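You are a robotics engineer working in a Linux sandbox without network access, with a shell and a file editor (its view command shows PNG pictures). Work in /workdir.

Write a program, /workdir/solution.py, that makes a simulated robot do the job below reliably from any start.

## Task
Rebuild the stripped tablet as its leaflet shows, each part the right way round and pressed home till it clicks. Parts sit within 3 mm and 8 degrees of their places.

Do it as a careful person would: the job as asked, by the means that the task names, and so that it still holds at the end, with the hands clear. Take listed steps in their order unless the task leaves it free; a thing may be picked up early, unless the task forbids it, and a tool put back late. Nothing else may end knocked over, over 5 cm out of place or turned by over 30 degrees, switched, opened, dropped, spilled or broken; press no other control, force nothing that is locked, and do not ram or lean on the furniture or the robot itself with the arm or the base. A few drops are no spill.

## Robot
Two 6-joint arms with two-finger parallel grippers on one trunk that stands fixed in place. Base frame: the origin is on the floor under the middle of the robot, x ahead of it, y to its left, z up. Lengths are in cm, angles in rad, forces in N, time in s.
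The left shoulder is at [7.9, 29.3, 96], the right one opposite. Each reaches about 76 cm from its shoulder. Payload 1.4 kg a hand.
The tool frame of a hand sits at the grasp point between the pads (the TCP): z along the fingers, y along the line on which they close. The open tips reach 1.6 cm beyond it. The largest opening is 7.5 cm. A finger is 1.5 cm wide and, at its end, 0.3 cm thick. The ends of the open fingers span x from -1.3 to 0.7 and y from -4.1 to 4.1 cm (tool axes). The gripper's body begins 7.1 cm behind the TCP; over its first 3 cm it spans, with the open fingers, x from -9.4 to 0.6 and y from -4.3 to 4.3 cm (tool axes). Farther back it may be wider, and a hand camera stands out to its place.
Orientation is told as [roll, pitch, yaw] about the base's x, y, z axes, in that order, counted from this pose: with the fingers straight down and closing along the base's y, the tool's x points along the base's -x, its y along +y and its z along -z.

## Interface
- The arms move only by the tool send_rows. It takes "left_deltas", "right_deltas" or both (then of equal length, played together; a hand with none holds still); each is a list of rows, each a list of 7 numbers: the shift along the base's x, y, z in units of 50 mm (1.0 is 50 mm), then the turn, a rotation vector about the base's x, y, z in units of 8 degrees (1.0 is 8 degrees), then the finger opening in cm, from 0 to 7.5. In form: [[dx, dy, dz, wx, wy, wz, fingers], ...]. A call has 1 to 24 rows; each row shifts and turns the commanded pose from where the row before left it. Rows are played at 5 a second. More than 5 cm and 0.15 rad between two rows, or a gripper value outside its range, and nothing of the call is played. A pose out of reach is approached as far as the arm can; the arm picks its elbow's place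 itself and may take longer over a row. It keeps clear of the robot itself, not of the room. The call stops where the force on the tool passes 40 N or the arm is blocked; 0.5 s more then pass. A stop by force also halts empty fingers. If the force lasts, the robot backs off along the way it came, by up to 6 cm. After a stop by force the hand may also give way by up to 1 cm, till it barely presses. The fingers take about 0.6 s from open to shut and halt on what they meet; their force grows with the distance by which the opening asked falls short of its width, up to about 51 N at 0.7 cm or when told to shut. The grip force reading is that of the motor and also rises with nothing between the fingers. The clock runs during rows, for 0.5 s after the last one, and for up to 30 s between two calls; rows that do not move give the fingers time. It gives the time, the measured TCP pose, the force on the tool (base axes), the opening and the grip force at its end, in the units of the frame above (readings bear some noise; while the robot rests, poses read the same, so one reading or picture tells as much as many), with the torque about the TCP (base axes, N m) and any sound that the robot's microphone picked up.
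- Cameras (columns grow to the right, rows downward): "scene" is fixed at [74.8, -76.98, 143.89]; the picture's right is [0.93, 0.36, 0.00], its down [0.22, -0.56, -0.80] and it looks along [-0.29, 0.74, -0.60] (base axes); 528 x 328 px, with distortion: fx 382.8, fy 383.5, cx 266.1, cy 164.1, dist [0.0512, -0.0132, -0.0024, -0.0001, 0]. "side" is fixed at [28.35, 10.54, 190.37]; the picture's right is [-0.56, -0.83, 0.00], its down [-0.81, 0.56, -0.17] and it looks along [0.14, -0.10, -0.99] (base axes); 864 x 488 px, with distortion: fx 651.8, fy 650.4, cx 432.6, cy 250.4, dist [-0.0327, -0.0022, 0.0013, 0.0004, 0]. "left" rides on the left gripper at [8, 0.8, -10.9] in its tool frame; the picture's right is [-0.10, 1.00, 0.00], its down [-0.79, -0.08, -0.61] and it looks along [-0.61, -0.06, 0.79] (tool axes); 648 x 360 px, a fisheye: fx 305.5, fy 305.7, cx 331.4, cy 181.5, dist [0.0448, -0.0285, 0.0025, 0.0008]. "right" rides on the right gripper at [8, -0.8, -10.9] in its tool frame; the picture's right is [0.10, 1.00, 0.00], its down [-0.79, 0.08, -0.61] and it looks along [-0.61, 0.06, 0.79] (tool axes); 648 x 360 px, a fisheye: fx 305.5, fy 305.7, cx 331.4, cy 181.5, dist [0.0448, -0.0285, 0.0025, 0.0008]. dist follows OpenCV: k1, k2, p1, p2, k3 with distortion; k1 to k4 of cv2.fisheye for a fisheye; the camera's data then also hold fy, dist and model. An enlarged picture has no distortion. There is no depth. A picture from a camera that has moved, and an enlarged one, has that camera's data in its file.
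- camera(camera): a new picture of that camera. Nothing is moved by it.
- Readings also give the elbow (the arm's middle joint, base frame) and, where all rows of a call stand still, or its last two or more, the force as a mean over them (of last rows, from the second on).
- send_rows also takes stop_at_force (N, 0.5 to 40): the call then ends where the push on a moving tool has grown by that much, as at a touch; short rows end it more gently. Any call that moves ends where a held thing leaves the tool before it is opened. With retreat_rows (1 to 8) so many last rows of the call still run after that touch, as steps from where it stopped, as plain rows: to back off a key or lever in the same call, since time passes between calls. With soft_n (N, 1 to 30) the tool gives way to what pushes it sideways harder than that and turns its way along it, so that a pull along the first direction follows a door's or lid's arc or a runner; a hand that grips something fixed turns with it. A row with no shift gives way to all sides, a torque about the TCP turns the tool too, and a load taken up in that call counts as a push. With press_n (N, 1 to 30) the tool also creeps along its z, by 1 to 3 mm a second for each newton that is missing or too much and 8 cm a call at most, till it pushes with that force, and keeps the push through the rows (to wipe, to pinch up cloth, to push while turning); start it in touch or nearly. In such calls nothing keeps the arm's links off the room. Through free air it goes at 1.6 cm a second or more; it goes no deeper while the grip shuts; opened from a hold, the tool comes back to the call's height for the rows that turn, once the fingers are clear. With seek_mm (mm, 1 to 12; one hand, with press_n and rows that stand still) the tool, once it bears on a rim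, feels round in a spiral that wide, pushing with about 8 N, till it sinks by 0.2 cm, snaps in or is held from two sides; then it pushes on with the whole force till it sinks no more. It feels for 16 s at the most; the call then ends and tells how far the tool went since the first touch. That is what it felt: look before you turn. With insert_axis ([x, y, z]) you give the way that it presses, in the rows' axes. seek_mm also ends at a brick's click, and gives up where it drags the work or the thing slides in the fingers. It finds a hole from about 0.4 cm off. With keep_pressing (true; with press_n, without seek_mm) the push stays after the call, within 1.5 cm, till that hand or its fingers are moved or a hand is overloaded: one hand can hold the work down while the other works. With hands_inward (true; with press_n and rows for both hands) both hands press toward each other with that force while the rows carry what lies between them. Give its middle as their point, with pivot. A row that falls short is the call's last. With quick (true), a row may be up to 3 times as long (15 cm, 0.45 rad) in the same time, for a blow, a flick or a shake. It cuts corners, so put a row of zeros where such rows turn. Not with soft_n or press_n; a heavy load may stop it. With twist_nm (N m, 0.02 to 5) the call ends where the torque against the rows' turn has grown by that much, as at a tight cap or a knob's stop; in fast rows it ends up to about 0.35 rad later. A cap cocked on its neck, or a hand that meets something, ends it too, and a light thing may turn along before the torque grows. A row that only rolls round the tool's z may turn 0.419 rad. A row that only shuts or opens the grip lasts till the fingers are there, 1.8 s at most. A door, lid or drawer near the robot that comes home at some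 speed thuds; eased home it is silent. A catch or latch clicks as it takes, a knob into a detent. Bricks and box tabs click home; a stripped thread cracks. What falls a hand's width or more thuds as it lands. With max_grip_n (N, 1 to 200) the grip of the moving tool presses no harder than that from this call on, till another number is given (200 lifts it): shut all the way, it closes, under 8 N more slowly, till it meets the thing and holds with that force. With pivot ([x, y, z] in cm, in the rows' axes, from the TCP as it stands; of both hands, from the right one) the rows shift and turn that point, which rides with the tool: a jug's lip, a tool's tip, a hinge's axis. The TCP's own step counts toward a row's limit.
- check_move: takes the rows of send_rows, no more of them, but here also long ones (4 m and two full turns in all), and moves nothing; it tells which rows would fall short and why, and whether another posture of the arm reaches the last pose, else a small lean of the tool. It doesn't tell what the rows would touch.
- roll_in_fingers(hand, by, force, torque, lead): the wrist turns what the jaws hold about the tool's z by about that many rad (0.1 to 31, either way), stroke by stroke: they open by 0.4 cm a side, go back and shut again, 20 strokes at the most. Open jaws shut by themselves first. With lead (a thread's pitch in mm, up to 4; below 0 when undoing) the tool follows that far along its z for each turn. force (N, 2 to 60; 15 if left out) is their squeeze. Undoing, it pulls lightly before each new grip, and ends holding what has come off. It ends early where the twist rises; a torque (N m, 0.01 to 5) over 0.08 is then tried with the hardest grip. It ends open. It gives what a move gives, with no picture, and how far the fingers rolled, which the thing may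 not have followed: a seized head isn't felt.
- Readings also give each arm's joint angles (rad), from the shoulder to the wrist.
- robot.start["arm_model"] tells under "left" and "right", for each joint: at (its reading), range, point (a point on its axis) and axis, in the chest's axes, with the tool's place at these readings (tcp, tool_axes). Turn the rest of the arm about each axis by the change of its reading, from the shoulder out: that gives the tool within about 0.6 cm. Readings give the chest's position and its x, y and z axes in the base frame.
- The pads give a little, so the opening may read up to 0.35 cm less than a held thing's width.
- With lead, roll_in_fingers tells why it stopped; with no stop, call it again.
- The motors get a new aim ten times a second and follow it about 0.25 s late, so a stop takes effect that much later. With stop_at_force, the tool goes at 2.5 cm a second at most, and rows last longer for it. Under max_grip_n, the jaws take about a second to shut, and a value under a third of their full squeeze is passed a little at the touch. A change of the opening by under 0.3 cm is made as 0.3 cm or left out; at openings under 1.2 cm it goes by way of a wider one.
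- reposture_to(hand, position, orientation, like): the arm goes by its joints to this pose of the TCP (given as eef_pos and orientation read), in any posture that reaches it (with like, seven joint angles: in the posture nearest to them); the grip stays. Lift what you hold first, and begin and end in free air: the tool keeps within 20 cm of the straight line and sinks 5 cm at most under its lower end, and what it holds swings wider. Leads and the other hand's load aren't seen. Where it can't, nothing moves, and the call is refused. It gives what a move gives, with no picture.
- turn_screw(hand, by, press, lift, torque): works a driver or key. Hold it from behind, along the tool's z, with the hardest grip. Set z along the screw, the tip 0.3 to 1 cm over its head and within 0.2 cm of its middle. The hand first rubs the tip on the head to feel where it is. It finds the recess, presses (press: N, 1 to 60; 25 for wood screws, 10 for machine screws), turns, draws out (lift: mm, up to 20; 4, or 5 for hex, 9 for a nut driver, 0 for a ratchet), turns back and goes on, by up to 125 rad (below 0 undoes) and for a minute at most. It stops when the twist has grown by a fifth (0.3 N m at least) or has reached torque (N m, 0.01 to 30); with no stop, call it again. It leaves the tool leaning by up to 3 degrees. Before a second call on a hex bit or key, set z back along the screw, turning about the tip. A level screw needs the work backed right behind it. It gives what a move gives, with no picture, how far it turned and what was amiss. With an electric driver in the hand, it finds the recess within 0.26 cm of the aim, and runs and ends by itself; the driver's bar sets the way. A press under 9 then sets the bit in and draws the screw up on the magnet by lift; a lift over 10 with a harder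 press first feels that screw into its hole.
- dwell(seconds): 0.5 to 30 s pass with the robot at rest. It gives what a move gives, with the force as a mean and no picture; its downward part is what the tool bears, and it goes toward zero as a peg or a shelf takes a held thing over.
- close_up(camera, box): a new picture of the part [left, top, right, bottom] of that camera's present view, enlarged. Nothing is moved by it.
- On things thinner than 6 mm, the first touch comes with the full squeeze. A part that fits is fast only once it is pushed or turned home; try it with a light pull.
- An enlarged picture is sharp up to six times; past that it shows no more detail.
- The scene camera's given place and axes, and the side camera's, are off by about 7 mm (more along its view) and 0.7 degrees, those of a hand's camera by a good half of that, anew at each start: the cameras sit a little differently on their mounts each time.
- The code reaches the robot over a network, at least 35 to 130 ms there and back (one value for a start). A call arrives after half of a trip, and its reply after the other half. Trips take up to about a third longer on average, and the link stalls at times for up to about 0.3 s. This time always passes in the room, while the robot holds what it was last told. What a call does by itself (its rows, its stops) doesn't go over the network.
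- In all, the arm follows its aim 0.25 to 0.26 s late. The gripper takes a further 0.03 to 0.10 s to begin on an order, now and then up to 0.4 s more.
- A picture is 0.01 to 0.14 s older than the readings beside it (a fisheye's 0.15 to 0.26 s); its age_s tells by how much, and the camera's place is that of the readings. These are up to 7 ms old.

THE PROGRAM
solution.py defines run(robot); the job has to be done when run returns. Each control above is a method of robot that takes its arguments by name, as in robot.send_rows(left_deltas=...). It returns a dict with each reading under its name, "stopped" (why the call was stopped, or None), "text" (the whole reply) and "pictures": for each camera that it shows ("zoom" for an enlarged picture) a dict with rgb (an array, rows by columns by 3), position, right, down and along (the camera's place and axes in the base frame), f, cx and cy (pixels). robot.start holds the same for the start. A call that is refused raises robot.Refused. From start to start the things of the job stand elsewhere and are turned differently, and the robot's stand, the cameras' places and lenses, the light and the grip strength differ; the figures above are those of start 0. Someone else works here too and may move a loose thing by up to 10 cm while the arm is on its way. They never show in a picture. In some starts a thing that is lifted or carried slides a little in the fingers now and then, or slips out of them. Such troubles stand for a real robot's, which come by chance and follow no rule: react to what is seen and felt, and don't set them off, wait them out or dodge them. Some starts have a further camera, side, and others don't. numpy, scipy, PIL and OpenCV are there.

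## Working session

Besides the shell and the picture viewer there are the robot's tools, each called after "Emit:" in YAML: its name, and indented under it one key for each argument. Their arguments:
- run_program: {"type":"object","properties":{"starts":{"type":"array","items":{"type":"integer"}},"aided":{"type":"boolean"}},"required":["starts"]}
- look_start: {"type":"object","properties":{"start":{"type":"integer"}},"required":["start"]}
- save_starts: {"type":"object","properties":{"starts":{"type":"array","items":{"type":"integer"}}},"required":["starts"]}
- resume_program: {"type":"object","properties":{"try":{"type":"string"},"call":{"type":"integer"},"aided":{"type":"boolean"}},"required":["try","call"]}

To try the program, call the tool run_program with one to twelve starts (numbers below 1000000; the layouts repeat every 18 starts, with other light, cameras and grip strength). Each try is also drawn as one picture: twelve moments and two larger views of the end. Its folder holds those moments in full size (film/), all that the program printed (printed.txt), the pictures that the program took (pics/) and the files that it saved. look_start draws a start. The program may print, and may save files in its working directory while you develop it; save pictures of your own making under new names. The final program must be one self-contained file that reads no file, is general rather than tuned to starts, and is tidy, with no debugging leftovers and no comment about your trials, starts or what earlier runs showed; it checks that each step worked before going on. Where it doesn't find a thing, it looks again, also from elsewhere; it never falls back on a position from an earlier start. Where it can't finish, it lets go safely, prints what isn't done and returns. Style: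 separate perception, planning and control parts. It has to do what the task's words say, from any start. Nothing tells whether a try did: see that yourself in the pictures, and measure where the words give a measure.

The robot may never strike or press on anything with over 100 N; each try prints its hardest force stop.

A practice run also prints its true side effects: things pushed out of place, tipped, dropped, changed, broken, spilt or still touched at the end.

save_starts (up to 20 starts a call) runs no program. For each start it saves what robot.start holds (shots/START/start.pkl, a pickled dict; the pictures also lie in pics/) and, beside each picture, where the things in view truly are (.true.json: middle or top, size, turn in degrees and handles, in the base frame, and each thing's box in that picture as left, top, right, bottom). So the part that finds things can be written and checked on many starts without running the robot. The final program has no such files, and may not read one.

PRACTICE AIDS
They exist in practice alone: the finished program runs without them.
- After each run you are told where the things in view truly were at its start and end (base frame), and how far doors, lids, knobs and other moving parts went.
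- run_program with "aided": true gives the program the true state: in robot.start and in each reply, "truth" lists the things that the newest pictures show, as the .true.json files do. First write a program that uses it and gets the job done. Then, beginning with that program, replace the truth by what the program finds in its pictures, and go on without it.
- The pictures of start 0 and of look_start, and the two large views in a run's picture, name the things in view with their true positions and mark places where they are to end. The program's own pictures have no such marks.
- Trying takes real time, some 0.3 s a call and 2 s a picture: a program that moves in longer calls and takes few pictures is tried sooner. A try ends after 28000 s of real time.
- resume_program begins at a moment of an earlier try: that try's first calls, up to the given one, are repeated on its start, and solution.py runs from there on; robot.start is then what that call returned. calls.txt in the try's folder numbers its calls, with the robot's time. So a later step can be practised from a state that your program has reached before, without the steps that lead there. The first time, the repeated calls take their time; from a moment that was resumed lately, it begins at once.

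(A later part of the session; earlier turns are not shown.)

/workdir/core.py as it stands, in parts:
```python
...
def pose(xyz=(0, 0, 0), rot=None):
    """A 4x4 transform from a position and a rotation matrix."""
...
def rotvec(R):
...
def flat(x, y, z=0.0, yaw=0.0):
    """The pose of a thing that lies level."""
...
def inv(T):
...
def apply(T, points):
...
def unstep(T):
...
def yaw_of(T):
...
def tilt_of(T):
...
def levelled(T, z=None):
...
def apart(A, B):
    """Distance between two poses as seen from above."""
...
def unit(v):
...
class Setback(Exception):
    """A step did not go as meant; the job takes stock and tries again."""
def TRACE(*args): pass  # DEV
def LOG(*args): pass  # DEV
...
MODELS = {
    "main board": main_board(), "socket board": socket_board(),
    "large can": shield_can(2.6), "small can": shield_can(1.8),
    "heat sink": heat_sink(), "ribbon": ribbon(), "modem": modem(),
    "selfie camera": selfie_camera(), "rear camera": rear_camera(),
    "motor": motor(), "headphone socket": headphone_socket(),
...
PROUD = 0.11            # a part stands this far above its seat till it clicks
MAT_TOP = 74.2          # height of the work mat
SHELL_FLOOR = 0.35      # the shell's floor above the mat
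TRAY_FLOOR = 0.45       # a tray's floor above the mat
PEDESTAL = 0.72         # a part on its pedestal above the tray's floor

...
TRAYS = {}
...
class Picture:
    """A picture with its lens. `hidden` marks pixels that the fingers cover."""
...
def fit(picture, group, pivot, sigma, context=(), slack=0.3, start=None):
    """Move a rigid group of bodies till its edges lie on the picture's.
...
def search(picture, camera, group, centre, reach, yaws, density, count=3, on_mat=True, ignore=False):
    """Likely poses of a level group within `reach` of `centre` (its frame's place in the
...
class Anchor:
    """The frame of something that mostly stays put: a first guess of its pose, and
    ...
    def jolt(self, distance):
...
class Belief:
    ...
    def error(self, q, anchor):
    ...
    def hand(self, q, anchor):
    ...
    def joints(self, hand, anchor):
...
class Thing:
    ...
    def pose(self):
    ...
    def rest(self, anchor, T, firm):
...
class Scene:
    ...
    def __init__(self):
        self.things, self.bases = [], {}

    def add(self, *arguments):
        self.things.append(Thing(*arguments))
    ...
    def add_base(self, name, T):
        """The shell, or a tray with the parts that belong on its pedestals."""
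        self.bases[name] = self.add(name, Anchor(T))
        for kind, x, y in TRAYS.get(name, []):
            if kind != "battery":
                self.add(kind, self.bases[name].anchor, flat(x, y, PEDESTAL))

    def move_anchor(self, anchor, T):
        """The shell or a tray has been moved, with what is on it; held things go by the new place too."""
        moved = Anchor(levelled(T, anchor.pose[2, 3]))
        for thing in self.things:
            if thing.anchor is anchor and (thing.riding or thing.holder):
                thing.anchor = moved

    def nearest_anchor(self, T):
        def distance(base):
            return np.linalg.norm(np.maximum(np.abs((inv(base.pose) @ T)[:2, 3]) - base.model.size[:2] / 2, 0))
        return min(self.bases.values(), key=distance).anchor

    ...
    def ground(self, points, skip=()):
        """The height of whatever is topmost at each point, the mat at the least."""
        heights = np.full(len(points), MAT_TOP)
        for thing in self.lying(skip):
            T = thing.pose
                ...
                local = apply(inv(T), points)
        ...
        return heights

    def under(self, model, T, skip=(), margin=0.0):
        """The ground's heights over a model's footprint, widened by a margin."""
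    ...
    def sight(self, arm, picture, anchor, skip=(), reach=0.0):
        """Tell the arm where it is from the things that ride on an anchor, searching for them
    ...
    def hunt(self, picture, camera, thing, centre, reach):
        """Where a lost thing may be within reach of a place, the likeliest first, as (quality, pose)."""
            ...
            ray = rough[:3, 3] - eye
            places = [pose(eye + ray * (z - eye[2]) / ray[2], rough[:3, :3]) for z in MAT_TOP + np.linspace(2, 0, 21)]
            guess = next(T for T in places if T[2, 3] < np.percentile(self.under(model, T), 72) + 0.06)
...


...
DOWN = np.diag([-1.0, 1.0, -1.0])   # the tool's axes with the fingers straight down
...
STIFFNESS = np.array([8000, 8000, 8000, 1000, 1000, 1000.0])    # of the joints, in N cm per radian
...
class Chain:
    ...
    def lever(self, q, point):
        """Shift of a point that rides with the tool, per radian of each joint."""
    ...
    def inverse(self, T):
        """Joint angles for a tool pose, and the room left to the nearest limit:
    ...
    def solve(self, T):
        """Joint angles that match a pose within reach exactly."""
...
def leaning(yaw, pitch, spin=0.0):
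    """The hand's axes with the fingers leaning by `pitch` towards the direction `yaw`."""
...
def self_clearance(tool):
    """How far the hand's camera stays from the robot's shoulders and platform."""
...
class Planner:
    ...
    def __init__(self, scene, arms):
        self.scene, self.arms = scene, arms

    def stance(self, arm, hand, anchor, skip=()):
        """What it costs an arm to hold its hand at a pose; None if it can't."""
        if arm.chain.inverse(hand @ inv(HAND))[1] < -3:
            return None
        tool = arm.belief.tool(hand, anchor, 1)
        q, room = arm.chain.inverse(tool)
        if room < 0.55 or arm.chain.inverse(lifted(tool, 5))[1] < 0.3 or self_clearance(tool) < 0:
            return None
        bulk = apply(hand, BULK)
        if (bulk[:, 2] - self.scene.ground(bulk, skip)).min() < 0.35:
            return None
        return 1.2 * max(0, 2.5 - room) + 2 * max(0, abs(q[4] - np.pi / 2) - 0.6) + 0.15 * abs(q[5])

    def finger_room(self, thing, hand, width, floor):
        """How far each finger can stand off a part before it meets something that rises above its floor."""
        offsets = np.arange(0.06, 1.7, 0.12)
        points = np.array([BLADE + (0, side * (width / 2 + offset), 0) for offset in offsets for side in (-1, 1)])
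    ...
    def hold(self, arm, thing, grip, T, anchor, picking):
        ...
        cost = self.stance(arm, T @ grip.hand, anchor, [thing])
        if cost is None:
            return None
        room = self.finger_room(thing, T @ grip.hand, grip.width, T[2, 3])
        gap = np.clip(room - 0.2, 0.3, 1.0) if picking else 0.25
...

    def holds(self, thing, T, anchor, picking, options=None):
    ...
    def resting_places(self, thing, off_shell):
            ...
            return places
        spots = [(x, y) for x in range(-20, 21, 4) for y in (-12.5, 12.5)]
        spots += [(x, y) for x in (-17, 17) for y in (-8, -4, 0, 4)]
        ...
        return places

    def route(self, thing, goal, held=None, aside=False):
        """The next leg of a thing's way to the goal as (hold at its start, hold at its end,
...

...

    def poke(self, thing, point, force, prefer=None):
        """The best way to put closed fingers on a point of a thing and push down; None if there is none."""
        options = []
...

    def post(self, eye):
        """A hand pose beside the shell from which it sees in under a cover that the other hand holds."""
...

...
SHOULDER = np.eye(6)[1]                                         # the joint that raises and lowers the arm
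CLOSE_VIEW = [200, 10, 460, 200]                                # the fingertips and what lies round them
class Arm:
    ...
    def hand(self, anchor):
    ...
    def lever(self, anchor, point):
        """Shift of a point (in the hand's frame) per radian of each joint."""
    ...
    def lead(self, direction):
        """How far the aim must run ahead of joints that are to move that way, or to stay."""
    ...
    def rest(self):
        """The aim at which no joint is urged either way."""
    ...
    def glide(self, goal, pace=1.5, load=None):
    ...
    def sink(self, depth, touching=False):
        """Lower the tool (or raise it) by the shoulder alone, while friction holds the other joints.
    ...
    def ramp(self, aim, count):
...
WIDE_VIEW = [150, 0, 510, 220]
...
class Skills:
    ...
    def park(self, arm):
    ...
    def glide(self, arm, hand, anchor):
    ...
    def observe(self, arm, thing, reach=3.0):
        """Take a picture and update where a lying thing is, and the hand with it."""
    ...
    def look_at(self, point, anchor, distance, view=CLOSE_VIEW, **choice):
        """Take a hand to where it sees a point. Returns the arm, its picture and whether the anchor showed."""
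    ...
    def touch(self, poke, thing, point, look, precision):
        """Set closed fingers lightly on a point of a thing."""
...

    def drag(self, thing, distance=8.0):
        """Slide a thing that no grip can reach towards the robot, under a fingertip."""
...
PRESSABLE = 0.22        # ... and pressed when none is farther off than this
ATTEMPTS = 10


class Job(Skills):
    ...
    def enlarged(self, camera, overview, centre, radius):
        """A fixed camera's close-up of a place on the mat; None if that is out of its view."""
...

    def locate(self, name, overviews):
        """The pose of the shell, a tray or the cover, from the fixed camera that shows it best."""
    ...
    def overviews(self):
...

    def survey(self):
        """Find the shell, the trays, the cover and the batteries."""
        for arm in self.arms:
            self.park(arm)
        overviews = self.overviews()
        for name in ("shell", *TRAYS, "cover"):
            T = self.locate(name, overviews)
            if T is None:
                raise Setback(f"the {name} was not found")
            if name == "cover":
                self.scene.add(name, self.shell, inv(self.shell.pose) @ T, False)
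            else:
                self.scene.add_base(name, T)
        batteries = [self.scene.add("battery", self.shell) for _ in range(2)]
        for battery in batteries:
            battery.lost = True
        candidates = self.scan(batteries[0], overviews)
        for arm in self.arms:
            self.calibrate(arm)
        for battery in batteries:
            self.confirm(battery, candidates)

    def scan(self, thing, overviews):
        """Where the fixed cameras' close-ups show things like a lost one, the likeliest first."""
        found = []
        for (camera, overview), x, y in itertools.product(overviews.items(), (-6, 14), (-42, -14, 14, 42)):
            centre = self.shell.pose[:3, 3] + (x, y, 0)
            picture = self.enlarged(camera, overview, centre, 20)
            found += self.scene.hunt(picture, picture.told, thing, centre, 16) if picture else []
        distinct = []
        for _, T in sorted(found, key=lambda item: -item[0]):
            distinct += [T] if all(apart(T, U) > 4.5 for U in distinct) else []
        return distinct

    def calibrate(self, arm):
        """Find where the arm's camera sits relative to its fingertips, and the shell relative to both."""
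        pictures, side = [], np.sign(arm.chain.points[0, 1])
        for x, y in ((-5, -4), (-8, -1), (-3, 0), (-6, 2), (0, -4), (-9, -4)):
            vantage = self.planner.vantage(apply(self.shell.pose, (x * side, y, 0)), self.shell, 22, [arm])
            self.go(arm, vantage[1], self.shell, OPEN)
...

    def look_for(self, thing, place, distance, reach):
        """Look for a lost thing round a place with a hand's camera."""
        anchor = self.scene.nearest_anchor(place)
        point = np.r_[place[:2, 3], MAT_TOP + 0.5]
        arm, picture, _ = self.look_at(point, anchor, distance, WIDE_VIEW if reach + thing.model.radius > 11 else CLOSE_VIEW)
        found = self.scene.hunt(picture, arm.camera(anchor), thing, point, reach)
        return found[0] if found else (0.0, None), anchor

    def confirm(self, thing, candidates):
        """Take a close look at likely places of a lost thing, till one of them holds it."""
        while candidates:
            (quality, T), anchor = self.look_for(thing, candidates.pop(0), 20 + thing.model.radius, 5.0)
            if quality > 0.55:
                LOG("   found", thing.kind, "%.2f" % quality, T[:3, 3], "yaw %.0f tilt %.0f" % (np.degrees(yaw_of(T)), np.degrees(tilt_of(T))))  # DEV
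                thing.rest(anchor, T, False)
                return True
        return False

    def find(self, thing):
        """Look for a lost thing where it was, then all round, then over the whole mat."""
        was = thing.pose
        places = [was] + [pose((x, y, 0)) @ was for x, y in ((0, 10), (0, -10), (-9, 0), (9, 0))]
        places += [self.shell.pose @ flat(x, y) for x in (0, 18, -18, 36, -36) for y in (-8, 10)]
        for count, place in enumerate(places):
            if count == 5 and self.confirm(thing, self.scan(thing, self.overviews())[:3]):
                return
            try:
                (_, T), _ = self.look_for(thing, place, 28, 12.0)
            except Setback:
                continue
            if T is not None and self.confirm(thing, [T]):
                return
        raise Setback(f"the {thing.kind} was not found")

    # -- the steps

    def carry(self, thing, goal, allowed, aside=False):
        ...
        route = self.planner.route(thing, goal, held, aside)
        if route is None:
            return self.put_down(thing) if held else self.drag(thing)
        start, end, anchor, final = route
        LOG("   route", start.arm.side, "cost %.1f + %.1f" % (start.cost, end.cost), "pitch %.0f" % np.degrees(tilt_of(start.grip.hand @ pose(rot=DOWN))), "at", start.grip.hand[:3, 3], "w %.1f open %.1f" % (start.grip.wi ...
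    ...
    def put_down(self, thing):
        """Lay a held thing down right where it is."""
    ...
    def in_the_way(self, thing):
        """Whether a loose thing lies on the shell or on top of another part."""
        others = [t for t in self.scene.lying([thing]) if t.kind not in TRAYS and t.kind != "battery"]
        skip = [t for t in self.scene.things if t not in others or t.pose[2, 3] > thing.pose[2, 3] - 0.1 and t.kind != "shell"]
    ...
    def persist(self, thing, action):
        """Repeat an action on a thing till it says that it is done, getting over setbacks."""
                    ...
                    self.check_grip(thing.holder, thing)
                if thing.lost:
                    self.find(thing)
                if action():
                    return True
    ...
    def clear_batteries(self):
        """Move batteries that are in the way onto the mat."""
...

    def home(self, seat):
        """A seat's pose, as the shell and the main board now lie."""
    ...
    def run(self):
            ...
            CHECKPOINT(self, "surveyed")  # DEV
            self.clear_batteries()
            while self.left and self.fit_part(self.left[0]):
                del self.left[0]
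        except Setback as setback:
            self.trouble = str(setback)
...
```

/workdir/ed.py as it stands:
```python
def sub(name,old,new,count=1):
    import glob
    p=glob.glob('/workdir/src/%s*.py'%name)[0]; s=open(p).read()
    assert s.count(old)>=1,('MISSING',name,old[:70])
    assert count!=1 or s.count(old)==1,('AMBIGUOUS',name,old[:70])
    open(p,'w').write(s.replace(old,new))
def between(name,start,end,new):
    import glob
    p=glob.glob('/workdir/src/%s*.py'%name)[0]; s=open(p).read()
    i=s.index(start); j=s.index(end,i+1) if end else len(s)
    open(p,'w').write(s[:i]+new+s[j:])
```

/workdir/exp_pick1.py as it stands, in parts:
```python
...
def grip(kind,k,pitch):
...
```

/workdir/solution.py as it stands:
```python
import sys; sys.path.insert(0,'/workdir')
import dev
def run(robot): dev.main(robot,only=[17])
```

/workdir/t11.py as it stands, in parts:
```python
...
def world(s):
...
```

```bash
cd /workdir && cp -r src src_022 && cat > e10.py <<'E'
from ed import *
# ---- mat frame, anchors that keep their identity
sub('10','''MAT_TOP = 74.2          # height of the work mat
''','''MAT_TOP = 74.2          # height of the work mat
MAT_THICKNESS = 0.2
MAT_MIDDLE, MAT_HALF = (0, 1), (44, 19)     # the mat's extent round the place where the shell is laid out
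''')
sub('25','''        self.things, self.bases = [], {}
''','''        self.things, self.bases = [], {}
        self.mat = None         # the shell's pose as it was found
''')
between('25','    def move_anchor(','    def nearest_anchor(','''    def move_anchor(self, anchor, T):
        """The shell or a tray has been moved with what rides on it; what lies beside it stays."""
        T = levelled(T, anchor.pose[2, 3])
        for thing in self.things:
            if thing.anchor is anchor and not thing.riding and not thing.holder:
                thing.local = inv(T) @ thing.pose
        anchor.pose = T
        anchor.jolt(1.0)

''')
sub('25','''        """The height of whatever is topmost at each point, the mat at the least."""
        heights = np.full(len(points), MAT_TOP)
''','''        """The height of whatever is topmost at each point."""
        off_mat = (np.abs(apply(inv(self.mat), points)[:, :2] - MAT_MIDDLE) > MAT_HALF).any(1)
        heights = MAT_TOP - MAT_THICKNESS * off_mat
''')
sub('25','''        self.bases[name] = self.add(name, Anchor(T))
''','''        self.bases[name] = self.add(name, Anchor(T))
        if name == "shell":
            self.mat = T
''')
# ---- planner
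sub('35','''        self.scene, self.arms = scene, arms

''','''        self.scene, self.arms = scene, arms
        self.berth = None       # where the shell is to lie while it is worked on

    def stretch(self, point):
        """How far a point is from the nearer shoulder, as seen from above."""
        return min(np.linalg.norm(point[:2] - arm.chain.points[0, :2]) for arm in self.arms)

    def choose_berth(self):
        """Have the shell drawn nearer if its far seats are at the end of the arms' reach."""
        excess = self.stretch(apply(self.scene.mat, (0, 6, 0))) - 52
        self.berth = self.scene.mat @ flat(0, -min(excess, 9.0) if excess > 2 else 0)

    def on_berth(self, model, T):
        """Whether a model at a pose lies in the shell's way to its berth."""
        corners = apply(inv(self.berth) @ T, model.corners)[:, :2]
        return ((corners.min(0) < (12.8, 8)) & (corners.max(0) > (-12.8, -9))).all()

''')
between('35','        spots = [(x, y) for x in range(-20, 21, 4)','    def route(','''        spots = [(x, y) for x in range(-24, 25, 4) for y in (-12.5, 12.5)]
        spots += [(x, y) for x in (-21, -17, 17, 21) for y in (-8, -4, 0, 4)]
        spots += [] if off_shell else [(x, -1.2) for x in (-4, 0, 4)]
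        pending = apart(shell.pose, self.berth) > 2.5
        for (x, y), yaw in itertools.product(spots, np.radians(np.arange(0, 360, 45))):
            T = (self.berth if pending and off_shell else shell.pose) @ flat(x, y, 0, yaw)
            heights = self.scene.under(model, T, [thing], 0.7)
            if np.ptp(heights) < 0.05 and heights.min() > MAT_TOP - 0.05 and not (off_shell and heights.max() > MAT_TOP):
                places.append((levelled(T, heights.max()), shell.anchor))
        return places

''')
sub('35','''    def poke(self, thing, point, force, prefer=None):
        """The best way to put closed fingers on a point of a thing and push down; None if there is none."""''','''    def poke(self, thing, point, force, prefer=None, shift=(0, 0, 0)):
        """The best way to put closed fingers on a point of a thing, push down and then
        move by a shift; None if there is none."""''')
sub('35','''            if cost is None:
                continue
            chain = option.arm.chain''','''            if cost is None or any(shift) and self.stance(option.arm, pose(shift) @ option.hand, thing.anchor) is None:
                continue
            chain = option.arm.chain''')
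sub('35','''    def post(self, eye):''','''    def haul(self, thing):
        """The slide over free ground after which a thing is easiest to take, as (cost, shift)."""
        model, options = thing.model, [(np.inf, None)]
        floor = self.scene.under(model, thing.pose, [thing]).max()
        for angle in np.radians(np.arange(0, 360, 20)):
            for distance in np.arange(1.5, 16, 1.5):
                shift = distance * np.array([np.cos(angle), np.sin(angle), 0])
                T = pose(shift) @ thing.pose
                heights = self.scene.under(model, T, [thing], 0.2 * min(distance - 1.5, 2))
                if heights.max() > floor + 0.05 or heights.min() < min(floor, MAT_TOP) - 0.05 and shift[0] > -1 or T[0, 3] < self.berth[0, 3] - 4:
                    break
                T = levelled(T, np.percentile(heights, 72))
                starts = self.holds(thing, T, thing.anchor, True) if distance > 2 else []
                cost = min((h.cost + h.grip.cost for h in starts), default=0.5 * self.stretch(T[:3, 3]) - 10)
                options.append((cost + 0.25 * distance, shift))
        return min(options, key=lambda option: option[0])

    def post(self, eye):''')
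# ---- skills
between('50','    def drag(',None,'''    def slide(self, thing, spots, shift, force, look):
        """Move a thing along under a fingertip, set on the handiest of some spots.
        Returns the arm and how far the fingertip went."""
        spots = np.c_[spots, thing.model.height(np.array(spots, float))]
        pokes = [(self.planner.poke(thing, apply(thing.pose, spot), force, shift=shift), spot) for spot in spots]
        if not any(poke for poke, _ in pokes):
            raise Setback(f"the {thing.kind} is out of reach")
        poke, spot = min(pokes, key=lambda item: item[0].cost if item[0] else np.inf)
        arm, anchor = poke.arm, thing.anchor
        LOG("   slide", thing.kind, arm.side, "spot", spot, "shift", shift, "pitch %.0f" % np.degrees(tilt_of(poke.hand @ pose(rot=DOWN))))  # DEV
        newton = self.touch(poke, thing, lambda: apply(thing.pose, spot), lambda: look(arm), 0.35)
        start = arm.hand(anchor)
        goal = arm.belief.joints(pose(shift) @ start, anchor)
        drag = 0.5 * unit(shift) @ arm.lever(anchor, poke.tip) / STIFFNESS      # against the friction on the ground
        arm.ramp(arm.q + arm.lead(SHOULDER) + force * newton, 3)
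        arm.glide(goal, 0.6, force * (newton + drag))
        for _ in range(3):
            went = (apply(arm.hand(anchor), poke.tip) - apply(start, poke.tip))
            LOG("   went", went, "hand turned", rotvec(arm.hand(anchor)[:3, :3] @ start[:3, :3].T), "lag", arm.aim - arm.q)  # DEV
            if np.linalg.norm(shift - went) < 0.8:
                break
            arm.ramp(arm.aim + goal - arm.q, 4)
        went = (apply(arm.hand(anchor), poke.tip) - apply(start, poke.tip)) * (1, 1, 0)
        arm.ramp(arm.rest(), 2)
        arm.sink(-2.0)
        return arm, went

    def drag(self, thing, shift):
        """Slide a loose thing to where it can be taken."""
        spots = np.array(list(itertools.product((-1, 0, 1), repeat=2))) * np.maximum(thing.model.size[:2] / 2 - 1.3, 0)
        arm, went = self.slide(thing, np.unique(spots, axis=0), shift, 6, lambda arm: self.observe(arm, thing))
        thing.rest(thing.anchor, pose(went) @ thing.pose, False)
        self.observe(arm, thing)
        LOG("   dragged to", thing.pose[:3, 3], "yaw %.0f tilt %.0f" % (np.degrees(yaw_of(thing.pose)), np.degrees(tilt_of(thing.pose))))  # DEV
''')
# ---- job
between('60','    def locate(','    def survey(','''    def overviews(self, hands=False):
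        """Pictures of the whole table as (camera, picture): the fixed cameras', then the hands' if wanted."""
        for arm in self.arms:
            if not arm.parked:
                self.park(arm)
        for camera in self.cameras:
            yield camera, Picture(self.robot.camera(camera=camera)["pictures"][camera])
        for arm in self.arms if hands else ():
            for x, z, degrees in LOOKOUTS:
                arm.parked = False
                arm.glide(arm.chain.solve(pose((x, arm.chain.points[0, 1] * 0.6, z), leaning(0, np.radians(degrees)))), 4.0)
                yield arm.side, Picture(self.robot.camera(camera=arm.side)["pictures"][arm.side])
            self.park(arm)

    def locate(self, name):
        """The pose of the shell, a tray or the cover, from the first camera that shows it well."""
        group = [(MODELS[name], np.eye(4))]
        group += [(MODELS[kind], flat(x, y, PEDESTAL)) for kind, x, y in TRAYS.get(name, []) if kind != "battery"]
        height = MAT_TOP + {"shell": SHELL_FLOOR, "cover": 0}.get(name, TRAY_FLOOR)
        yaws = np.radians(np.arange(-180, 180, 5) if name == "cover" else np.arange(-150, -29, 5))
        best = 0.0, None
        for camera, overview in self.overviews(hands=True):
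            tilt = 0.03 if camera in self.cameras else 0.08
            for _, T in search(overview, overview.told, group, np.array([50, 8, height]), 48, yaws, 2):
                picture = self.enlarged(camera, overview, T[:3, 3], group[0][0].radius + 3)
                for flip in (0, np.pi)[:1 + (name == "cover")] if picture else ():
                    guess = inv(picture.told) @ T @ flat(0, 0, 0, flip)
                    result = fit(picture, group, guess, (2, 2, 2, tilt, tilt, 0.1), slack=1.5)
                    TRACE("locate " + name + " " + camera, None, picture, [(m, result.pose @ P) for m, P in group], [], result)  # DEV
                    if result.score > best[0] and result.count > 100:
                        best = result.score, levelled(picture.told @ result.pose, height)
                if best[0] > 0.55:
                    return best[1]
        if best[0] < 0.35:
            raise Setback(f"the {name} was not found")
        return best[1]

''')
between('60','    def survey(','    def calibrate(','''    def survey(self):
        """Find the shell, the trays, the cover and the batteries."""
        for name in ("shell", *TRAYS):
            self.scene.add_base(name, self.insist(self.locate, name))
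        self.scene.add("cover", self.shell, inv(self.shell.pose) @ self.insist(self.locate, "cover"), False)
        self.planner.choose_berth()
        batteries = [self.scene.add("battery", self.shell, np.eye(4), False) for _ in range(2)]
        for battery in batteries:
            battery.lost = True
        candidates = self.insist(self.scan, batteries[0])
        for arm in self.arms:
            self.insist(self.calibrate, arm)
        for battery in batteries:
            self.confirm(battery, candidates)

    def insist(self, action, *arguments):
        """Do something, again after a setback."""
        for _ in range(2):
            try:
                return action(*arguments)
            except Setback as setback:
                LOG("   SETBACK", setback)  # DEV
                continue
        return action(*arguments)

    def scan(self, thing):
        """Where the fixed cameras' close-ups show things like a lost one, the likeliest first."""
        found = []
        for camera, overview in self.overviews():
            for x, y in itertools.product((-42, -14, 14, 42), (-6, 16)):
                centre = apply(self.scene.mat, (x, y, 0))
                picture = self.enlarged(camera, overview, centre, 20)
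                found += self.scene.hunt(picture, picture.told, thing, centre, 16) if picture else []
        distinct = []
        for _, T in sorted(found, key=lambda item: -item[0]):
            distinct += [T] if all(apart(T, U) > 4.5 for U in distinct) else []
        return distinct[:5]

''')
between('60','    def look_for(','    # -- the steps','''    def look_for(self, thing, place, distance, reach):
        """Look for a lost thing round a place with a hand's camera. Returns the best find's quality and pose."""
        anchor, point = self.scene.nearest_anchor(place), np.r_[place[:2, 3], MAT_TOP + 0.5]
        try:
            arm, picture, _ = self.look_at(point, anchor, distance, WIDE_VIEW if thing.model.radius > 4 else CLOSE_VIEW)
        except Setback:
            return 0.0, None
        return next(iter(self.scene.hunt(picture, arm.camera(anchor), thing, point, reach)), (0.0, None))

    def confirm(self, thing, candidates):
        """Take a close look at likely places of a lost thing, till one of them holds it."""
        while candidates:
            quality, T = self.look_for(thing, candidates.pop(0), 20 + 0.6 * thing.model.radius, 5.0)
            if quality > 0.58:
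                LOG("   found", thing.kind, "%.2f" % quality, T[:3, 3], "yaw %.0f tilt %.0f" % (np.degrees(yaw_of(T)), np.degrees(tilt_of(T))))  # DEV
                thing.rest(self.scene.nearest_anchor(T), T, False)
                return True
        return False

    def find(self, thing):
        """Look for a lost thing where it was and round there, then over the whole mat. False if it isn't found."""
        def sweep(places, distance):
            for place in places:
                _, T = self.look_for(thing, place, distance, 10.0)
                if T is not None and self.confirm(thing, [T]):
                    return True
            return False

        was = thing.pose
        near = [was] + [was @ flat(0, 0, 0, angle) @ flat(9, 0) for angle in np.radians(np.arange(0, 360, 60))]
        mat = [self.scene.mat @ flat(x, y) for x in range(-48, 49, 12) for y in (-12, -1, 10, 21)]
        return (sweep(near, 26) or self.confirm(thing, self.scan(thing))
                or sweep(sorted(mat, key=lambda T: apart(T, was)), 26) or sweep(near, 21))

''')
sub('60','''        if route is None:
            return self.put_down(thing) if held else self.drag(thing)
''','''        effort = route[0].cost if route else np.inf
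        if not held and not thing.riding and effort > 4.5:
            cost, shift = self.planner.haul(thing)
            LOG("   haul %.1f against %.1f" % (cost, effort), shift)  # DEV
            if cost + 1.5 < effort:
                return self.drag(thing, shift)
        if held and not route:
            return self.put_down(thing)
        if not route:
            raise Setback(f"the {thing.kind} is out of reach")
''')
sub('60','''                if thing.lost:
                    self.find(thing)
''','''                if thing.lost and not self.find(thing):
                    self.trouble = f"the {thing.kind} was not found"
                    return False
''')
sub('60','''        """Whether a loose thing lies on the shell or on top of another part."""
''','''        """Whether a loose thing lies on the shell, on its berth or on top of another part."""
        if self.planner.on_berth(thing.model, thing.pose):
            return True
''')
sub('60','''    def home(self, seat):''','''    def move_shell(self, goal, top, spots):
        """Slide the shell towards a goal by a fingertip on the thing that is on top. True if it is there."""
        def look(arm):
            self.scene.sight(arm, arm.picture(), self.shell, reach=10.0)

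        shift = (goal[:3, 3] - self.shell.pose[:3, 3]) * (1, 1, 0)
        if np.linalg.norm(shift) < 2:
            return True
        arm, went = self.slide(top, spots, shift, 8, look)
        self.scene.move_anchor(self.shell, pose(went) @ self.shell.pose)
        look(arm)
        LOG("   shell at", unstep(inv(self.scene.mat) @ self.shell.pose), "error", arm.belief.error(arm.q, self.shell))  # DEV

    def home(self, seat):''')
sub('60','''            self.clear_batteries()
''','''            self.clear_batteries()
            shell = self.scene.bases["shell"]
            self.persist(shell, lambda: self.move_shell(self.planner.berth, shell, [(0, -3), (-4, -2), (4, -2)]))
''')
sub('60','''ATTEMPTS = 10
''','''ATTEMPTS = 10
LOOKOUTS = (30, 99, -5), (39, 103, 20)      # x, z and lean in degrees of a hand that overlooks the table
''')
E
python e10.py && python build.py && cat > t26.py <<'E'
from t11 import *
J=world(0)
for a in J.arms:
  for x,z,d in LOOKOUTS:
    T=pose((x,a.chain.points[0,1]*.6,z),leaning(0,np.radians(d))); print(a.chain.inverse(T),self_clearance(T))
for s in (0,2,4,7,11,12,15,17):
    J=world(s); J.planner.choose_berth(); J.scene.move_anchor(J.shell,J.planner.berth)
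    for t in J.scene.things:
        if t.kind not in('battery','cover'): continue
        hs=J.planner.holds(t,t.pose,t.anchor,True); c=min((h.cost+h.grip.cost for h in hs),default=99)
        if c>4.5:
            t0=time.time(); h=J.planner.haul(t); print(s,t.kind,'%.1f'%c,'%.1f'%h[0],h[1],'%.0fs'%(time.time()-t0),flush=True)
E
python t26.py
```

```text
(array([0.38211105, 0.21162875, 1.5701293 , 1.44083592, 1.53829196,
       0.3805013 ]), np.float64(0.9505408017832795)) 7.796554237009762
(array([0.36420689, 0.17455428, 1.43157916, 1.2076345 , 1.69293016,
       0.34368576]), np.float64(3.282555006414203)) 11.847876405760413
(array([0.38237167, 0.21214538, 1.56963396, 1.44080619, 1.53827088,
       0.38122692]), np.float64(0.9508381426430845)) 7.788797659626411
(array([0.36446181, 0.17513928, 1.43119149, 1.2074668 , 1.69301223,
       0.34439272]), np.float64(3.284231965270834)) 11.841384862280623
0 battery 99.0 2.4 [-5.74533332 -4.82090707  0.        ] 5s
2 cover 99.0 4.4 [-9.00000000e+00  1.10218212e-15  0.00000000e+00] 2s
4 cover 8.3 4.2 [-4.22861679 -1.53909064  0.        ] 1s
4 battery 99.0 5.6 [-11.27631145   4.10424172   0.        ] 2s
7 battery 99.0 2.6 [-4.59626666  3.85672566  0.        ] 1s
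11 cover 5.3 3.0 [-2.81907786 -1.02606043  0.        ] 1s
11 battery 99.0 7.3 [-14.09538931   5.13030215   0.        ] 1s
12 battery 8.7 inf None 0s
15 cover 5.7 3.3 [-2.81907786 -1.02606043  0.        ] 0s
15 battery 5.9 3.1 [-4.59626666 -3.85672566  0.        ] 3s
17 battery 20.0 0.8 [3. 0. 0.] 6s
```

```bash
cd /workdir && cat > e11.py <<'E'
from ed import *
sub('35','''                options.append((cost + 0.25 * distance, shift))''','''                options.append((cost + 0.25 * distance + 2 * max(0, floor - T[2, 3]), shift))''')
E
python e11.py && python build.py dev "only=[15,16,17],noside={38:True,22:True,43:True}"
```

```text
(no output)
```

Emit:
run_program:
  starts: [38,29,24,22,18,43]
  aided: true

```text
start 38: the program ran to its end; ended at 10 s after 14 calls; force stops 0; side effects: none; picture: runs/023_start38/film.png
truly, at the start (base frame, cm): tablet main board middle [58.3, -27.3, 75.6], turned -102.0 degrees; tablet socket board middle [56.3, -36.9, 75.7], turned -102.0 degrees; large shield can middle [52.7, -22.6, 75.5], turned -102.0 degrees; small shield can middle [51.6, -27.7, 75.5], turned -102.0 degrees; copper heat sink middle [50.3, -34.3, 75.5], turned -102.0 degrees; tablet ribbon middle [65.5, -43.6, 75.6], turned -102.0 degrees; rear camera middle [48.1, 37.8, 75.8], turned -107.0 degrees; selfie camera middle [46.9, 33.8, 75.7], turned -107.0 degrees; modem middle [48.9, -41.0, 75.6], turned -102.0 degrees; headphone socket middle [45.7, 29.6, 75.7], turned -107.0 degrees; vibration motor middle [55.2, -42.7, 75.6], turned -102.0 degrees; antenna middle [44.2, 24.6, 75.7], turned -107.0 degrees; antenna middle [50.1, 24.5, 75.7], turned -107.0 degrees; tablet speaker middle [53.1, 34.4, 75.8], turned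 -107.0 degrees; tablet speaker middle [51.7, 29.6, 75.8], turned -107.0 degrees; tablet battery middle [44.4, -16.7, 74.5], turned -90.0 degrees
truly, at the end (base frame, cm): tablet main board middle [58.3, -27.3, 75.6], turned -102.0 degrees; tablet socket board middle [56.3, -36.9, 75.7], turned -102.0 degrees; large shield can middle [52.7, -22.6, 75.5], turned -102.0 degrees; small shield can middle [51.6, -27.7, 75.5], turned -102.0 degrees; copper heat sink middle [50.3, -34.3, 75.5], turned -102.0 degrees; tablet ribbon middle [65.5, -43.6, 75.6], turned -102.0 degrees; rear camera middle [48.1, 37.8, 75.8], turned -107.0 degrees; selfie camera middle [46.9, 33.8, 75.7], turned -107.0 degrees; modem middle [48.9, -41.0, 75.6], turned -102.0 degrees; headphone socket middle [45.7, 29.6, 75.7], turned -107.0 degrees; vibration motor middle [55.2, -42.7, 75.6], turned -102.0 degrees; antenna middle [44.2, 24.6, 75.7], turned -107.0 degrees; antenna middle [50.1, 24.5, 75.7], turned -107.0 degrees; tablet speaker middle [53.1, 34.4, 75.8], turned -107.0 degrees; tablet speaker middle [51.7, 29.6, 75.8], turned -107.0 degrees; tablet battery middle [44.4, -16.7, 74.5], turned -90.0 degrees
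 insist
    return action(*arguments)
  File "/workdir/core.py", line 1964, in scan
    found += self.scene.hunt(picture, picture.told, thing, centre, 16) if picture else []
             ~~~~~~~~~~~~~~~^^^^^^^^^^^^^^^^^^^^^^^^^^^^^^^^^^^^^^^^^^
  File "/workdir/core.py", line 966, in hunt
    guess = next(T for T in places if T[2, 3] < np.percentile(self.under(model, T), 72) + 0.06)
StopIteration

calls 14 pics 10 clock 7 real 14 cpu 5

start 29: the program ran to its end; ended at 11 s after 14 calls; force stops 0; side effects: none; picture: runs/023_start29/film.png
truly, at the start (base frame, cm): tablet main board middle [56.6, -19.5, 75.6], turned -96.0 degrees; tablet socket board middle [55.5, -29.3, 75.7], turned -96.0 degrees; large shield can middle [50.5, -15.4, 75.5], turned -96.0 degrees; small shield can middle [50.0, -20.6, 75.5], turned -96.0 degrees; copper heat sink middle [49.2, -27.2, 75.5], turned -96.0 degrees; tablet ribbon middle [65.3, -35.0, 75.6], turned -96.0 degrees; rear camera middle [46.3, 37.4, 75.8], turned -84.0 degrees; selfie camera middle [46.8, 33.2, 75.7], turned -84.0 degrees; modem middle [48.5, -34.1, 75.6], turned -96.0 degrees; headphone socket middle [47.2, 28.9, 75.7], turned -84.0 degrees; vibration motor middle [54.9, -35.1, 75.6], turned -96.0 degrees; antenna middle [47.7, 23.7, 75.7], turned -84.0 degrees; antenna middle [53.3, 25.8, 75.7], turned -84.0 degrees; tablet speaker middle [52.3, 36.1, 75.8], turned -84.0 degrees; tablet speaker middle [52.8, 31.2, 75.8], turned -84.0 degrees; tablet battery middle [73.2, -12.5, 74.8], turned -14.0 degrees
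truly, at the end (base frame, cm): tablet main board middle [56.6, -19.5, 75.6], turned -96.0 degrees; tablet socket board middle [55.5, -29.3, 75.7], turned -96.0 degrees; large shield can middle [50.5, -15.4, 75.5], turned -96.0 degrees; small shield can middle [50.0, -20.6, 75.5], turned -96.0 degrees; copper heat sink middle [49.2, -27.2, 75.5], turned -96.0 degrees; tablet ribbon middle [65.3, -35.0, 75.6], turned -96.0 degrees; rear camera middle [46.3, 37.4, 75.8], turned -84.0 degrees; selfie camera middle [46.8, 33.2, 75.7], turned -84.0 degrees; modem middle [48.5, -34.1, 75.6], turned -96.0 degrees; headphone socket middle [47.2, 28.9, 75.7], turned -84.0 degrees; vibration motor middle [54.9, -35.1, 75.6], turned -96.0 degrees; antenna middle [47.7, 23.7, 75.7], turned -84.0 degrees; antenna middle [53.3, 25.8, 75.7], turned -84.0 degrees; tablet speaker middle [52.3, 36.1, 75.8], turned -84.0 degrees; tablet speaker middle [52.8, 31.2, 75.8], turned -84.0 degrees; tablet battery middle [73.2, -12.5, 74.8], turned -14.0 degrees
 insist
    return action(*arguments)
  File "/workdir/core.py", line 1964, in scan
    found += self.scene.hunt(picture, picture.told, thing, centre, 16) if picture else []
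             ~~~~~~~~~~~~~~~^^^^^^^^^^^^^^^^^^^^^^^^^^^^^^^^^^^^^^^^^^
  File "/workdir/core.py", line 966, in hunt
    guess = next(T for T in places if T[2, 3] < np.percentile(self.under(model, T), 72) + 0.06)
StopIteration

calls 14 pics 10 clock 7 real 18 cpu 5

start 24: the program ran to its end; ended at 10 s after 14 calls; force stops 0; side effects: none; picture: runs/023_start24/film.png
truly, at the start (base frame, cm): tablet main board middle [43.2, -22.1, 75.6], turned -94.0 degrees; tablet socket board middle [42.6, -31.8, 75.7], turned -94.0 degrees; large shield can middle [37.0, -18.2, 75.5], turned -94.0 degrees; small shield can middle [36.6, -23.3, 75.5], turned -94.0 degrees; copper heat sink middle [36.2, -30.0, 75.5], turned -94.0 degrees; tablet ribbon middle [52.5, -37.2, 75.6], turned -94.0 degrees; rear camera middle [33.5, 35.3, 75.8], turned -86.0 degrees; selfie camera middle [33.8, 31.1, 75.7], turned -86.0 degrees; modem middle [35.7, -36.9, 75.6], turned -94.0 degrees; headphone socket middle [34.1, 26.7, 75.7], turned -86.0 degrees; vibration motor middle [42.1, -37.7, 75.6], turned -94.0 degrees; antenna middle [34.5, 21.6, 75.7], turned -86.0 degrees; antenna middle [40.1, 23.5, 75.7], turned -86.0 degrees; tablet speaker middle [39.4, 33.9, 75.8], turned -86.0 degrees; tablet speaker middle [39.7, 28.9, 75.8], turned -86.0 degrees; tablet battery middle [45.5, 9.2, 75.1], turned -43.0 degrees
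truly, at the end (base frame, cm): tablet main board middle [43.2, -22.1, 75.6], turned -94.0 degrees; tablet socket board middle [42.6, -31.8, 75.7], turned -94.0 degrees; large shield can middle [37.0, -18.2, 75.5], turned -94.0 degrees; small shield can middle [36.6, -23.3, 75.5], turned -94.0 degrees; copper heat sink middle [36.2, -30.0, 75.5], turned -94.0 degrees; tablet ribbon middle [52.5, -37.2, 75.6], turned -94.0 degrees; rear camera middle [33.5, 35.3, 75.8], turned -86.0 degrees; selfie camera middle [33.8, 31.1, 75.7], turned -86.0 degrees; modem middle [35.7, -36.9, 75.6], turned -94.0 degrees; headphone socket middle [34.1, 26.7, 75.7], turned -86.0 degrees; vibration motor middle [42.1, -37.7, 75.6], turned -94.0 degrees; antenna middle [34.5, 21.6, 75.7], turned -86.0 degrees; antenna middle [40.1, 23.5, 75.7], turned -86.0 degrees; tablet speaker middle [39.4, 33.9, 75.8], turned -86.0 degrees; tablet speaker middle [39.7, 28.9, 75.8], turned -86.0 degrees; tablet battery middle [45.5, 9.2, 75.1], turned -43.0 degrees
 insist
    return action(*arguments)
  File "/workdir/core.py", line 1964, in scan
    found += self.scene.hunt(picture, picture.told, thing, centre, 16) if picture else []
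             ~~~~~~~~~~~~~~~^^^^^^^^^^^^^^^^^^^^^^^^^^^^^^^^^^^^^^^^^^
  File "/workdir/core.py", line 966, in hunt
    guess = next(T for T in places if T[2, 3] < np.percentile(self.under(model, T), 72) + 0.06)
StopIteration

calls 14 pics 10 clock 6 real 19 cpu 5

start 22: the program ran to its end; ended at 10 s after 14 calls; force stops 0; side effects: none; picture: runs/023_start22/film.png
truly, at the start (base frame, cm): tablet main board middle [45.9, -16.8, 75.6], turned -90.0 degrees; tablet socket board middle [45.9, -26.6, 75.7], turned -90.0 degrees; large shield can middle [39.4, -13.4, 75.5], turned -90.0 degrees; small shield can middle [39.4, -18.6, 75.5], turned -90.0 degrees; copper heat sink middle [39.4, -25.3, 75.5], turned -90.0 degrees; tablet ribbon middle [56.3, -31.2, 75.6], turned -90.0 degrees; rear camera middle [40.2, 46.2, 75.8], turned -86.0 degrees; selfie camera middle [40.5, 41.9, 75.7], turned -86.0 degrees; modem middle [39.4, -32.2, 75.6], turned -90.0 degrees; headphone socket middle [40.9, 37.6, 75.7], turned -86.0 degrees; vibration motor middle [45.9, -32.5, 75.6], turned -90.0 degrees; antenna middle [41.2, 32.4, 75.7], turned -86.0 degrees; antenna middle [46.9, 34.4, 75.7], turned -86.0 degrees; tablet speaker middle [46.1, 44.8, 75.8], turned -86.0 degrees; tablet speaker middle [46.5, 39.8, 75.8], turned -86.0 degrees; tablet battery middle [70.9, 15.0, 74.5], turned -169.0 degrees
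truly, at the end (base frame, cm): tablet main board middle [45.9, -16.8, 75.6], turned -90.0 degrees; tablet socket board middle [45.9, -26.6, 75.7], turned -90.0 degrees; large shield can middle [39.4, -13.4, 75.5], turned -90.0 degrees; small shield can middle [39.4, -18.6, 75.5], turned -90.0 degrees; copper heat sink middle [39.4, -25.3, 75.5], turned -90.0 degrees; tablet ribbon middle [56.3, -31.2, 75.6], turned -90.0 degrees; rear camera middle [40.2, 46.2, 75.8], turned -86.0 degrees; selfie camera middle [40.5, 41.9, 75.7], turned -86.0 degrees; modem middle [39.4, -32.2, 75.6], turned -90.0 degrees; headphone socket middle [40.9, 37.6, 75.7], turned -86.0 degrees; vibration motor middle [45.9, -32.5, 75.6], turned -90.0 degrees; antenna middle [41.2, 32.4, 75.7], turned -86.0 degrees; antenna middle [46.9, 34.4, 75.7], turned -86.0 degrees; tablet speaker middle [46.1, 44.8, 75.8], turned -86.0 degrees; tablet speaker middle [46.5, 39.8, 75.8], turned -86.0 degrees; tablet battery middle [70.9, 15.0, 74.5], turned -169.0 degrees
 insist
    return action(*arguments)
  File "/workdir/core.py", line 1964, in scan
    found += self.scene.hunt(picture, picture.told, thing, centre, 16) if picture else []
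             ~~~~~~~~~~~~~~~^^^^^^^^^^^^^^^^^^^^^^^^^^^^^^^^^^^^^^^^^^
  File "/workdir/core.py", line 966, in hunt
    guess = next(T for T in places if T[2, 3] < np.percentile(self.under(model, T), 72) + 0.06)
StopIteration

calls 14 pics 10 clock 6 real 16 cpu 5

start 18: the program ran to its end; ended at 12 s after 14 calls; force stops 0; side effects: none; picture: runs/023_start18/film.png
truly, at the start (base frame, cm): tablet main board middle [55.5, -11.2, 75.6], turned -104.0 degrees; tablet socket board middle [53.0, -20.7, 75.7], turned -104.0 degrees; large shield can middle [50.0, -6.2, 75.5], turned -104.0 degrees; small shield can middle [48.7, -11.3, 75.5], turned -104.0 degrees; copper heat sink middle [47.1, -17.8, 75.5], turned -104.0 degrees; tablet ribbon middle [61.9, -27.9, 75.6], turned -106.0 degrees; rear camera middle [42.3, 49.1, 75.8], turned -80.0 degrees; selfie camera middle [43.1, 45.0, 75.7], turned -80.0 degrees; modem middle [45.4, -24.4, 75.6], turned -104.0 degrees; headphone socket middle [43.8, 40.7, 75.7], turned -80.0 degrees; vibration motor middle [51.6, -26.3, 75.6], turned -104.0 degrees; antenna middle [44.8, 35.6, 75.7], turned -80.0 degrees; antenna middle [50.2, 38.1, 75.7], turned -80.0 degrees; tablet speaker middle [48.3, 48.3, 75.8], turned -80.0 degrees; tablet speaker middle [49.2, 43.4, 75.8], turned -80.0 degrees; tablet battery middle [63.9, -22.6, 75.7], turned 30.0 degrees
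truly, at the end (base frame, cm): tablet main board middle [55.5, -11.2, 75.6], turned -104.0 degrees; tablet socket board middle [53.0, -20.7, 75.7], turned -104.0 degrees; large shield can middle [50.0, -6.2, 75.5], turned -104.0 degrees; small shield can middle [48.7, -11.3, 75.5], turned -104.0 degrees; copper heat sink middle [47.1, -17.8, 75.5], turned -104.0 degrees; tablet ribbon middle [61.9, -27.9, 75.6], turned -106.0 degrees; rear camera middle [42.3, 49.1, 75.8], turned -80.0 degrees; selfie camera middle [43.1, 45.0, 75.7], turned -80.0 degrees; modem middle [45.4, -24.4, 75.6], turned -104.0 degrees; headphone socket middle [43.8, 40.7, 75.7], turned -80.0 degrees; vibration motor middle [51.6, -26.3, 75.6], turned -104.0 degrees; antenna middle [44.8, 35.6, 75.7], turned -80.0 degrees; antenna middle [50.2, 38.1, 75.7], turned -80.0 degrees; tablet speaker middle [48.3, 48.3, 75.8], turned -80.0 degrees; tablet speaker middle [49.2, 43.4, 75.8], turned -80.0 degrees; tablet battery middle [63.9, -22.6, 75.7], turned 30.0 degrees
 insist
    return action(*arguments)
  File "/workdir/core.py", line 1964, in scan
    found += self.scene.hunt(picture, picture.told, thing, centre, 16) if picture else []
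             ~~~~~~~~~~~~~~~^^^^^^^^^^^^^^^^^^^^^^^^^^^^^^^^^^^^^^^^^^
  File "/workdir/core.py", line 966, in hunt
    guess = next(T for T in places if T[2, 3] < np.percentile(self.under(model, T), 72) + 0.06)
StopIteration

calls 14 pics 10 clock 8 real 20 cpu 5

start 43: the program ran to its end; ended at 15 s after 15 calls; force stops 0; side effects: none; picture: runs/023_start43/film.png
truly, at the start (base frame, cm): tablet main board middle [47.2, -3.1, 75.6], turned -84.0 degrees; tablet socket board middle [48.3, -12.8, 75.7], turned -84.0 degrees; large shield can middle [40.3, -0.4, 75.5], turned -84.0 degrees; small shield can middle [40.9, -5.5, 75.5], turned -84.0 degrees; copper heat sink middle [41.7, -12.2, 75.5], turned -84.0 degrees; tablet ribbon middle [59.1, -16.3, 75.6], turned -84.0 degrees; rear camera middle [28.3, 50.2, 75.8], turned -69.0 degrees; selfie camera middle [29.9, 46.2, 75.7], turned -69.0 degrees; modem middle [42.4, -19.1, 75.6], turned -84.0 degrees; headphone socket middle [31.4, 42.2, 75.7], turned -69.0 degrees; vibration motor middle [48.9, -18.7, 75.6], turned -84.0 degrees; antenna middle [33.3, 37.3, 75.7], turned -69.0 degrees; antenna middle [38.1, 40.8, 75.7], turned -69.0 degrees; tablet speaker middle [34.3, 50.5, 75.8], turned -69.0 degrees; tablet speaker middle [36.2, 45.9, 75.8], turned -69.0 degrees; tablet battery middle [61.0, 10.9, 74.5], turned 147.0 degrees
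truly, at the end (base frame, cm): tablet main board middle [47.2, -3.1, 75.6], turned -84.0 degrees; tablet socket board middle [48.3, -12.8, 75.7], turned -84.0 degrees; large shield can middle [40.3, -0.4, 75.5], turned -84.0 degrees; small shield can middle [40.9, -5.5, 75.5], turned -84.0 degrees; copper heat sink middle [41.7, -12.2, 75.5], turned -84.0 degrees; tablet ribbon middle [59.1, -16.3, 75.6], turned -84.0 degrees; rear camera middle [28.3, 50.2, 75.8], turned -69.0 degrees; selfie camera middle [29.9, 46.2, 75.7], turned -69.0 degrees; modem middle [42.4, -19.1, 75.6], turned -84.0 degrees; headphone socket middle [31.4, 42.2, 75.7], turned -69.0 degrees; vibration motor middle [48.9, -18.7, 75.6], turned -84.0 degrees; antenna middle [33.3, 37.3, 75.7], turned -69.0 degrees; antenna middle [38.1, 40.8, 75.7], turned -69.0 degrees; tablet speaker middle [34.3, 50.5, 75.8], turned -69.0 degrees; tablet speaker middle [36.2, 45.9, 75.8], turned -69.0 degrees; tablet battery middle [61.0, 10.9, 74.5], turned 147.0 degrees
 insist
    return action(*arguments)
  File "/workdir/core.py", line 1964, in scan
    found += self.scene.hunt(picture, picture.told, thing, centre, 16) if picture else []
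             ~~~~~~~~~~~~~~~^^^^^^^^^^^^^^^^^^^^^^^^^^^^^^^^^^^^^^^^^^
  File "/workdir/core.py", line 966, in hunt
    guess = next(T for T in places if T[2, 3] < np.percentile(self.under(model, T), 72) + 0.06)
StopIteration

calls 15 pics 11 clock 9 real 21 cpu 7
```

```bash
cd /workdir && cat > e12.py <<'E'
from ed import *
sub('25','''np.linspace(2, 0, 21)]''','''np.linspace(2, -MAT_THICKNESS, 23)]''')
E
python e12.py && python build.py dev "only=[15,16,17],noside={38:True,22:True,43:True}"
```

```text
(no output)
```

Emit:
run_program:
  starts: [38]
  aided: true

```text
start 38: the program ran to its end; ended at 899 s after 477 calls; force stops 0; side effects: none; picture: runs/024_start38/film.png
truly, at the start (base frame, cm): tablet main board middle [58.3, -27.3, 75.6], turned -102.0 degrees; tablet socket board middle [56.3, -36.9, 75.7], turned -102.0 degrees; large shield can middle [52.7, -22.6, 75.5], turned -102.0 degrees; small shield can middle [51.6, -27.7, 75.5], turned -102.0 degrees; copper heat sink middle [50.3, -34.3, 75.5], turned -102.0 degrees; tablet ribbon middle [65.5, -43.6, 75.6], turned -102.0 degrees; rear camera middle [48.1, 37.8, 75.8], turned -107.0 degrees; selfie camera middle [46.9, 33.8, 75.7], turned -107.0 degrees; modem middle [48.9, -41.0, 75.6], turned -102.0 degrees; headphone socket middle [45.7, 29.6, 75.7], turned -107.0 degrees; vibration motor middle [55.2, -42.7, 75.6], turned -102.0 degrees; antenna middle [44.2, 24.6, 75.7], turned -107.0 degrees; antenna middle [50.1, 24.5, 75.7], turned -107.0 degrees; tablet speaker middle [53.1, 34.4, 75.8], turned -107.0 degrees; tablet speaker middle [51.7, 29.6, 75.8], turned -107.0 degrees; tablet battery middle [44.4, -16.7, 74.5], turned -90.0 degrees
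truly, at the end (base frame, cm): tablet main board middle [65.8, -30.2, 75.6], turned -111.0 degrees; tablet socket board middle [62.4, -39.3, 75.7], turned -111.0 degrees; large shield can middle [61.0, -24.7, 75.5], turned -111.0 degrees; small shield can middle [59.2, -29.5, 75.5], turned -111.0 degrees; copper heat sink middle [56.8, -35.7, 75.5], turned -111.0 degrees; tablet ribbon middle [70.4, -47.4, 75.6], turned -111.0 degrees; rear camera middle [48.1, 37.8, 75.8], turned -107.0 degrees; selfie camera middle [46.9, 33.8, 75.7], turned -107.0 degrees; modem middle [54.3, -42.1, 75.6], turned -111.0 degrees; headphone socket middle [45.7, 29.6, 75.7], turned -107.0 degrees; vibration motor middle [60.3, -44.8, 75.6], turned -111.0 degrees; antenna middle [44.2, 24.6, 75.7], turned -107.0 degrees; antenna middle [50.1, 24.5, 75.7], turned -107.0 degrees; tablet speaker middle [53.1, 34.4, 75.8], turned -107.0 degrees; tablet speaker middle [51.7, 29.6, 75.8], turned -107.0 degrees; tablet battery middle [54.8, -27.0, 74.5], turned -21.0 degrees
Not done (the fingers missed the battery): battery, battery, cover.
calls 477 pics 136 clock 899 real 892 cpu 300
```

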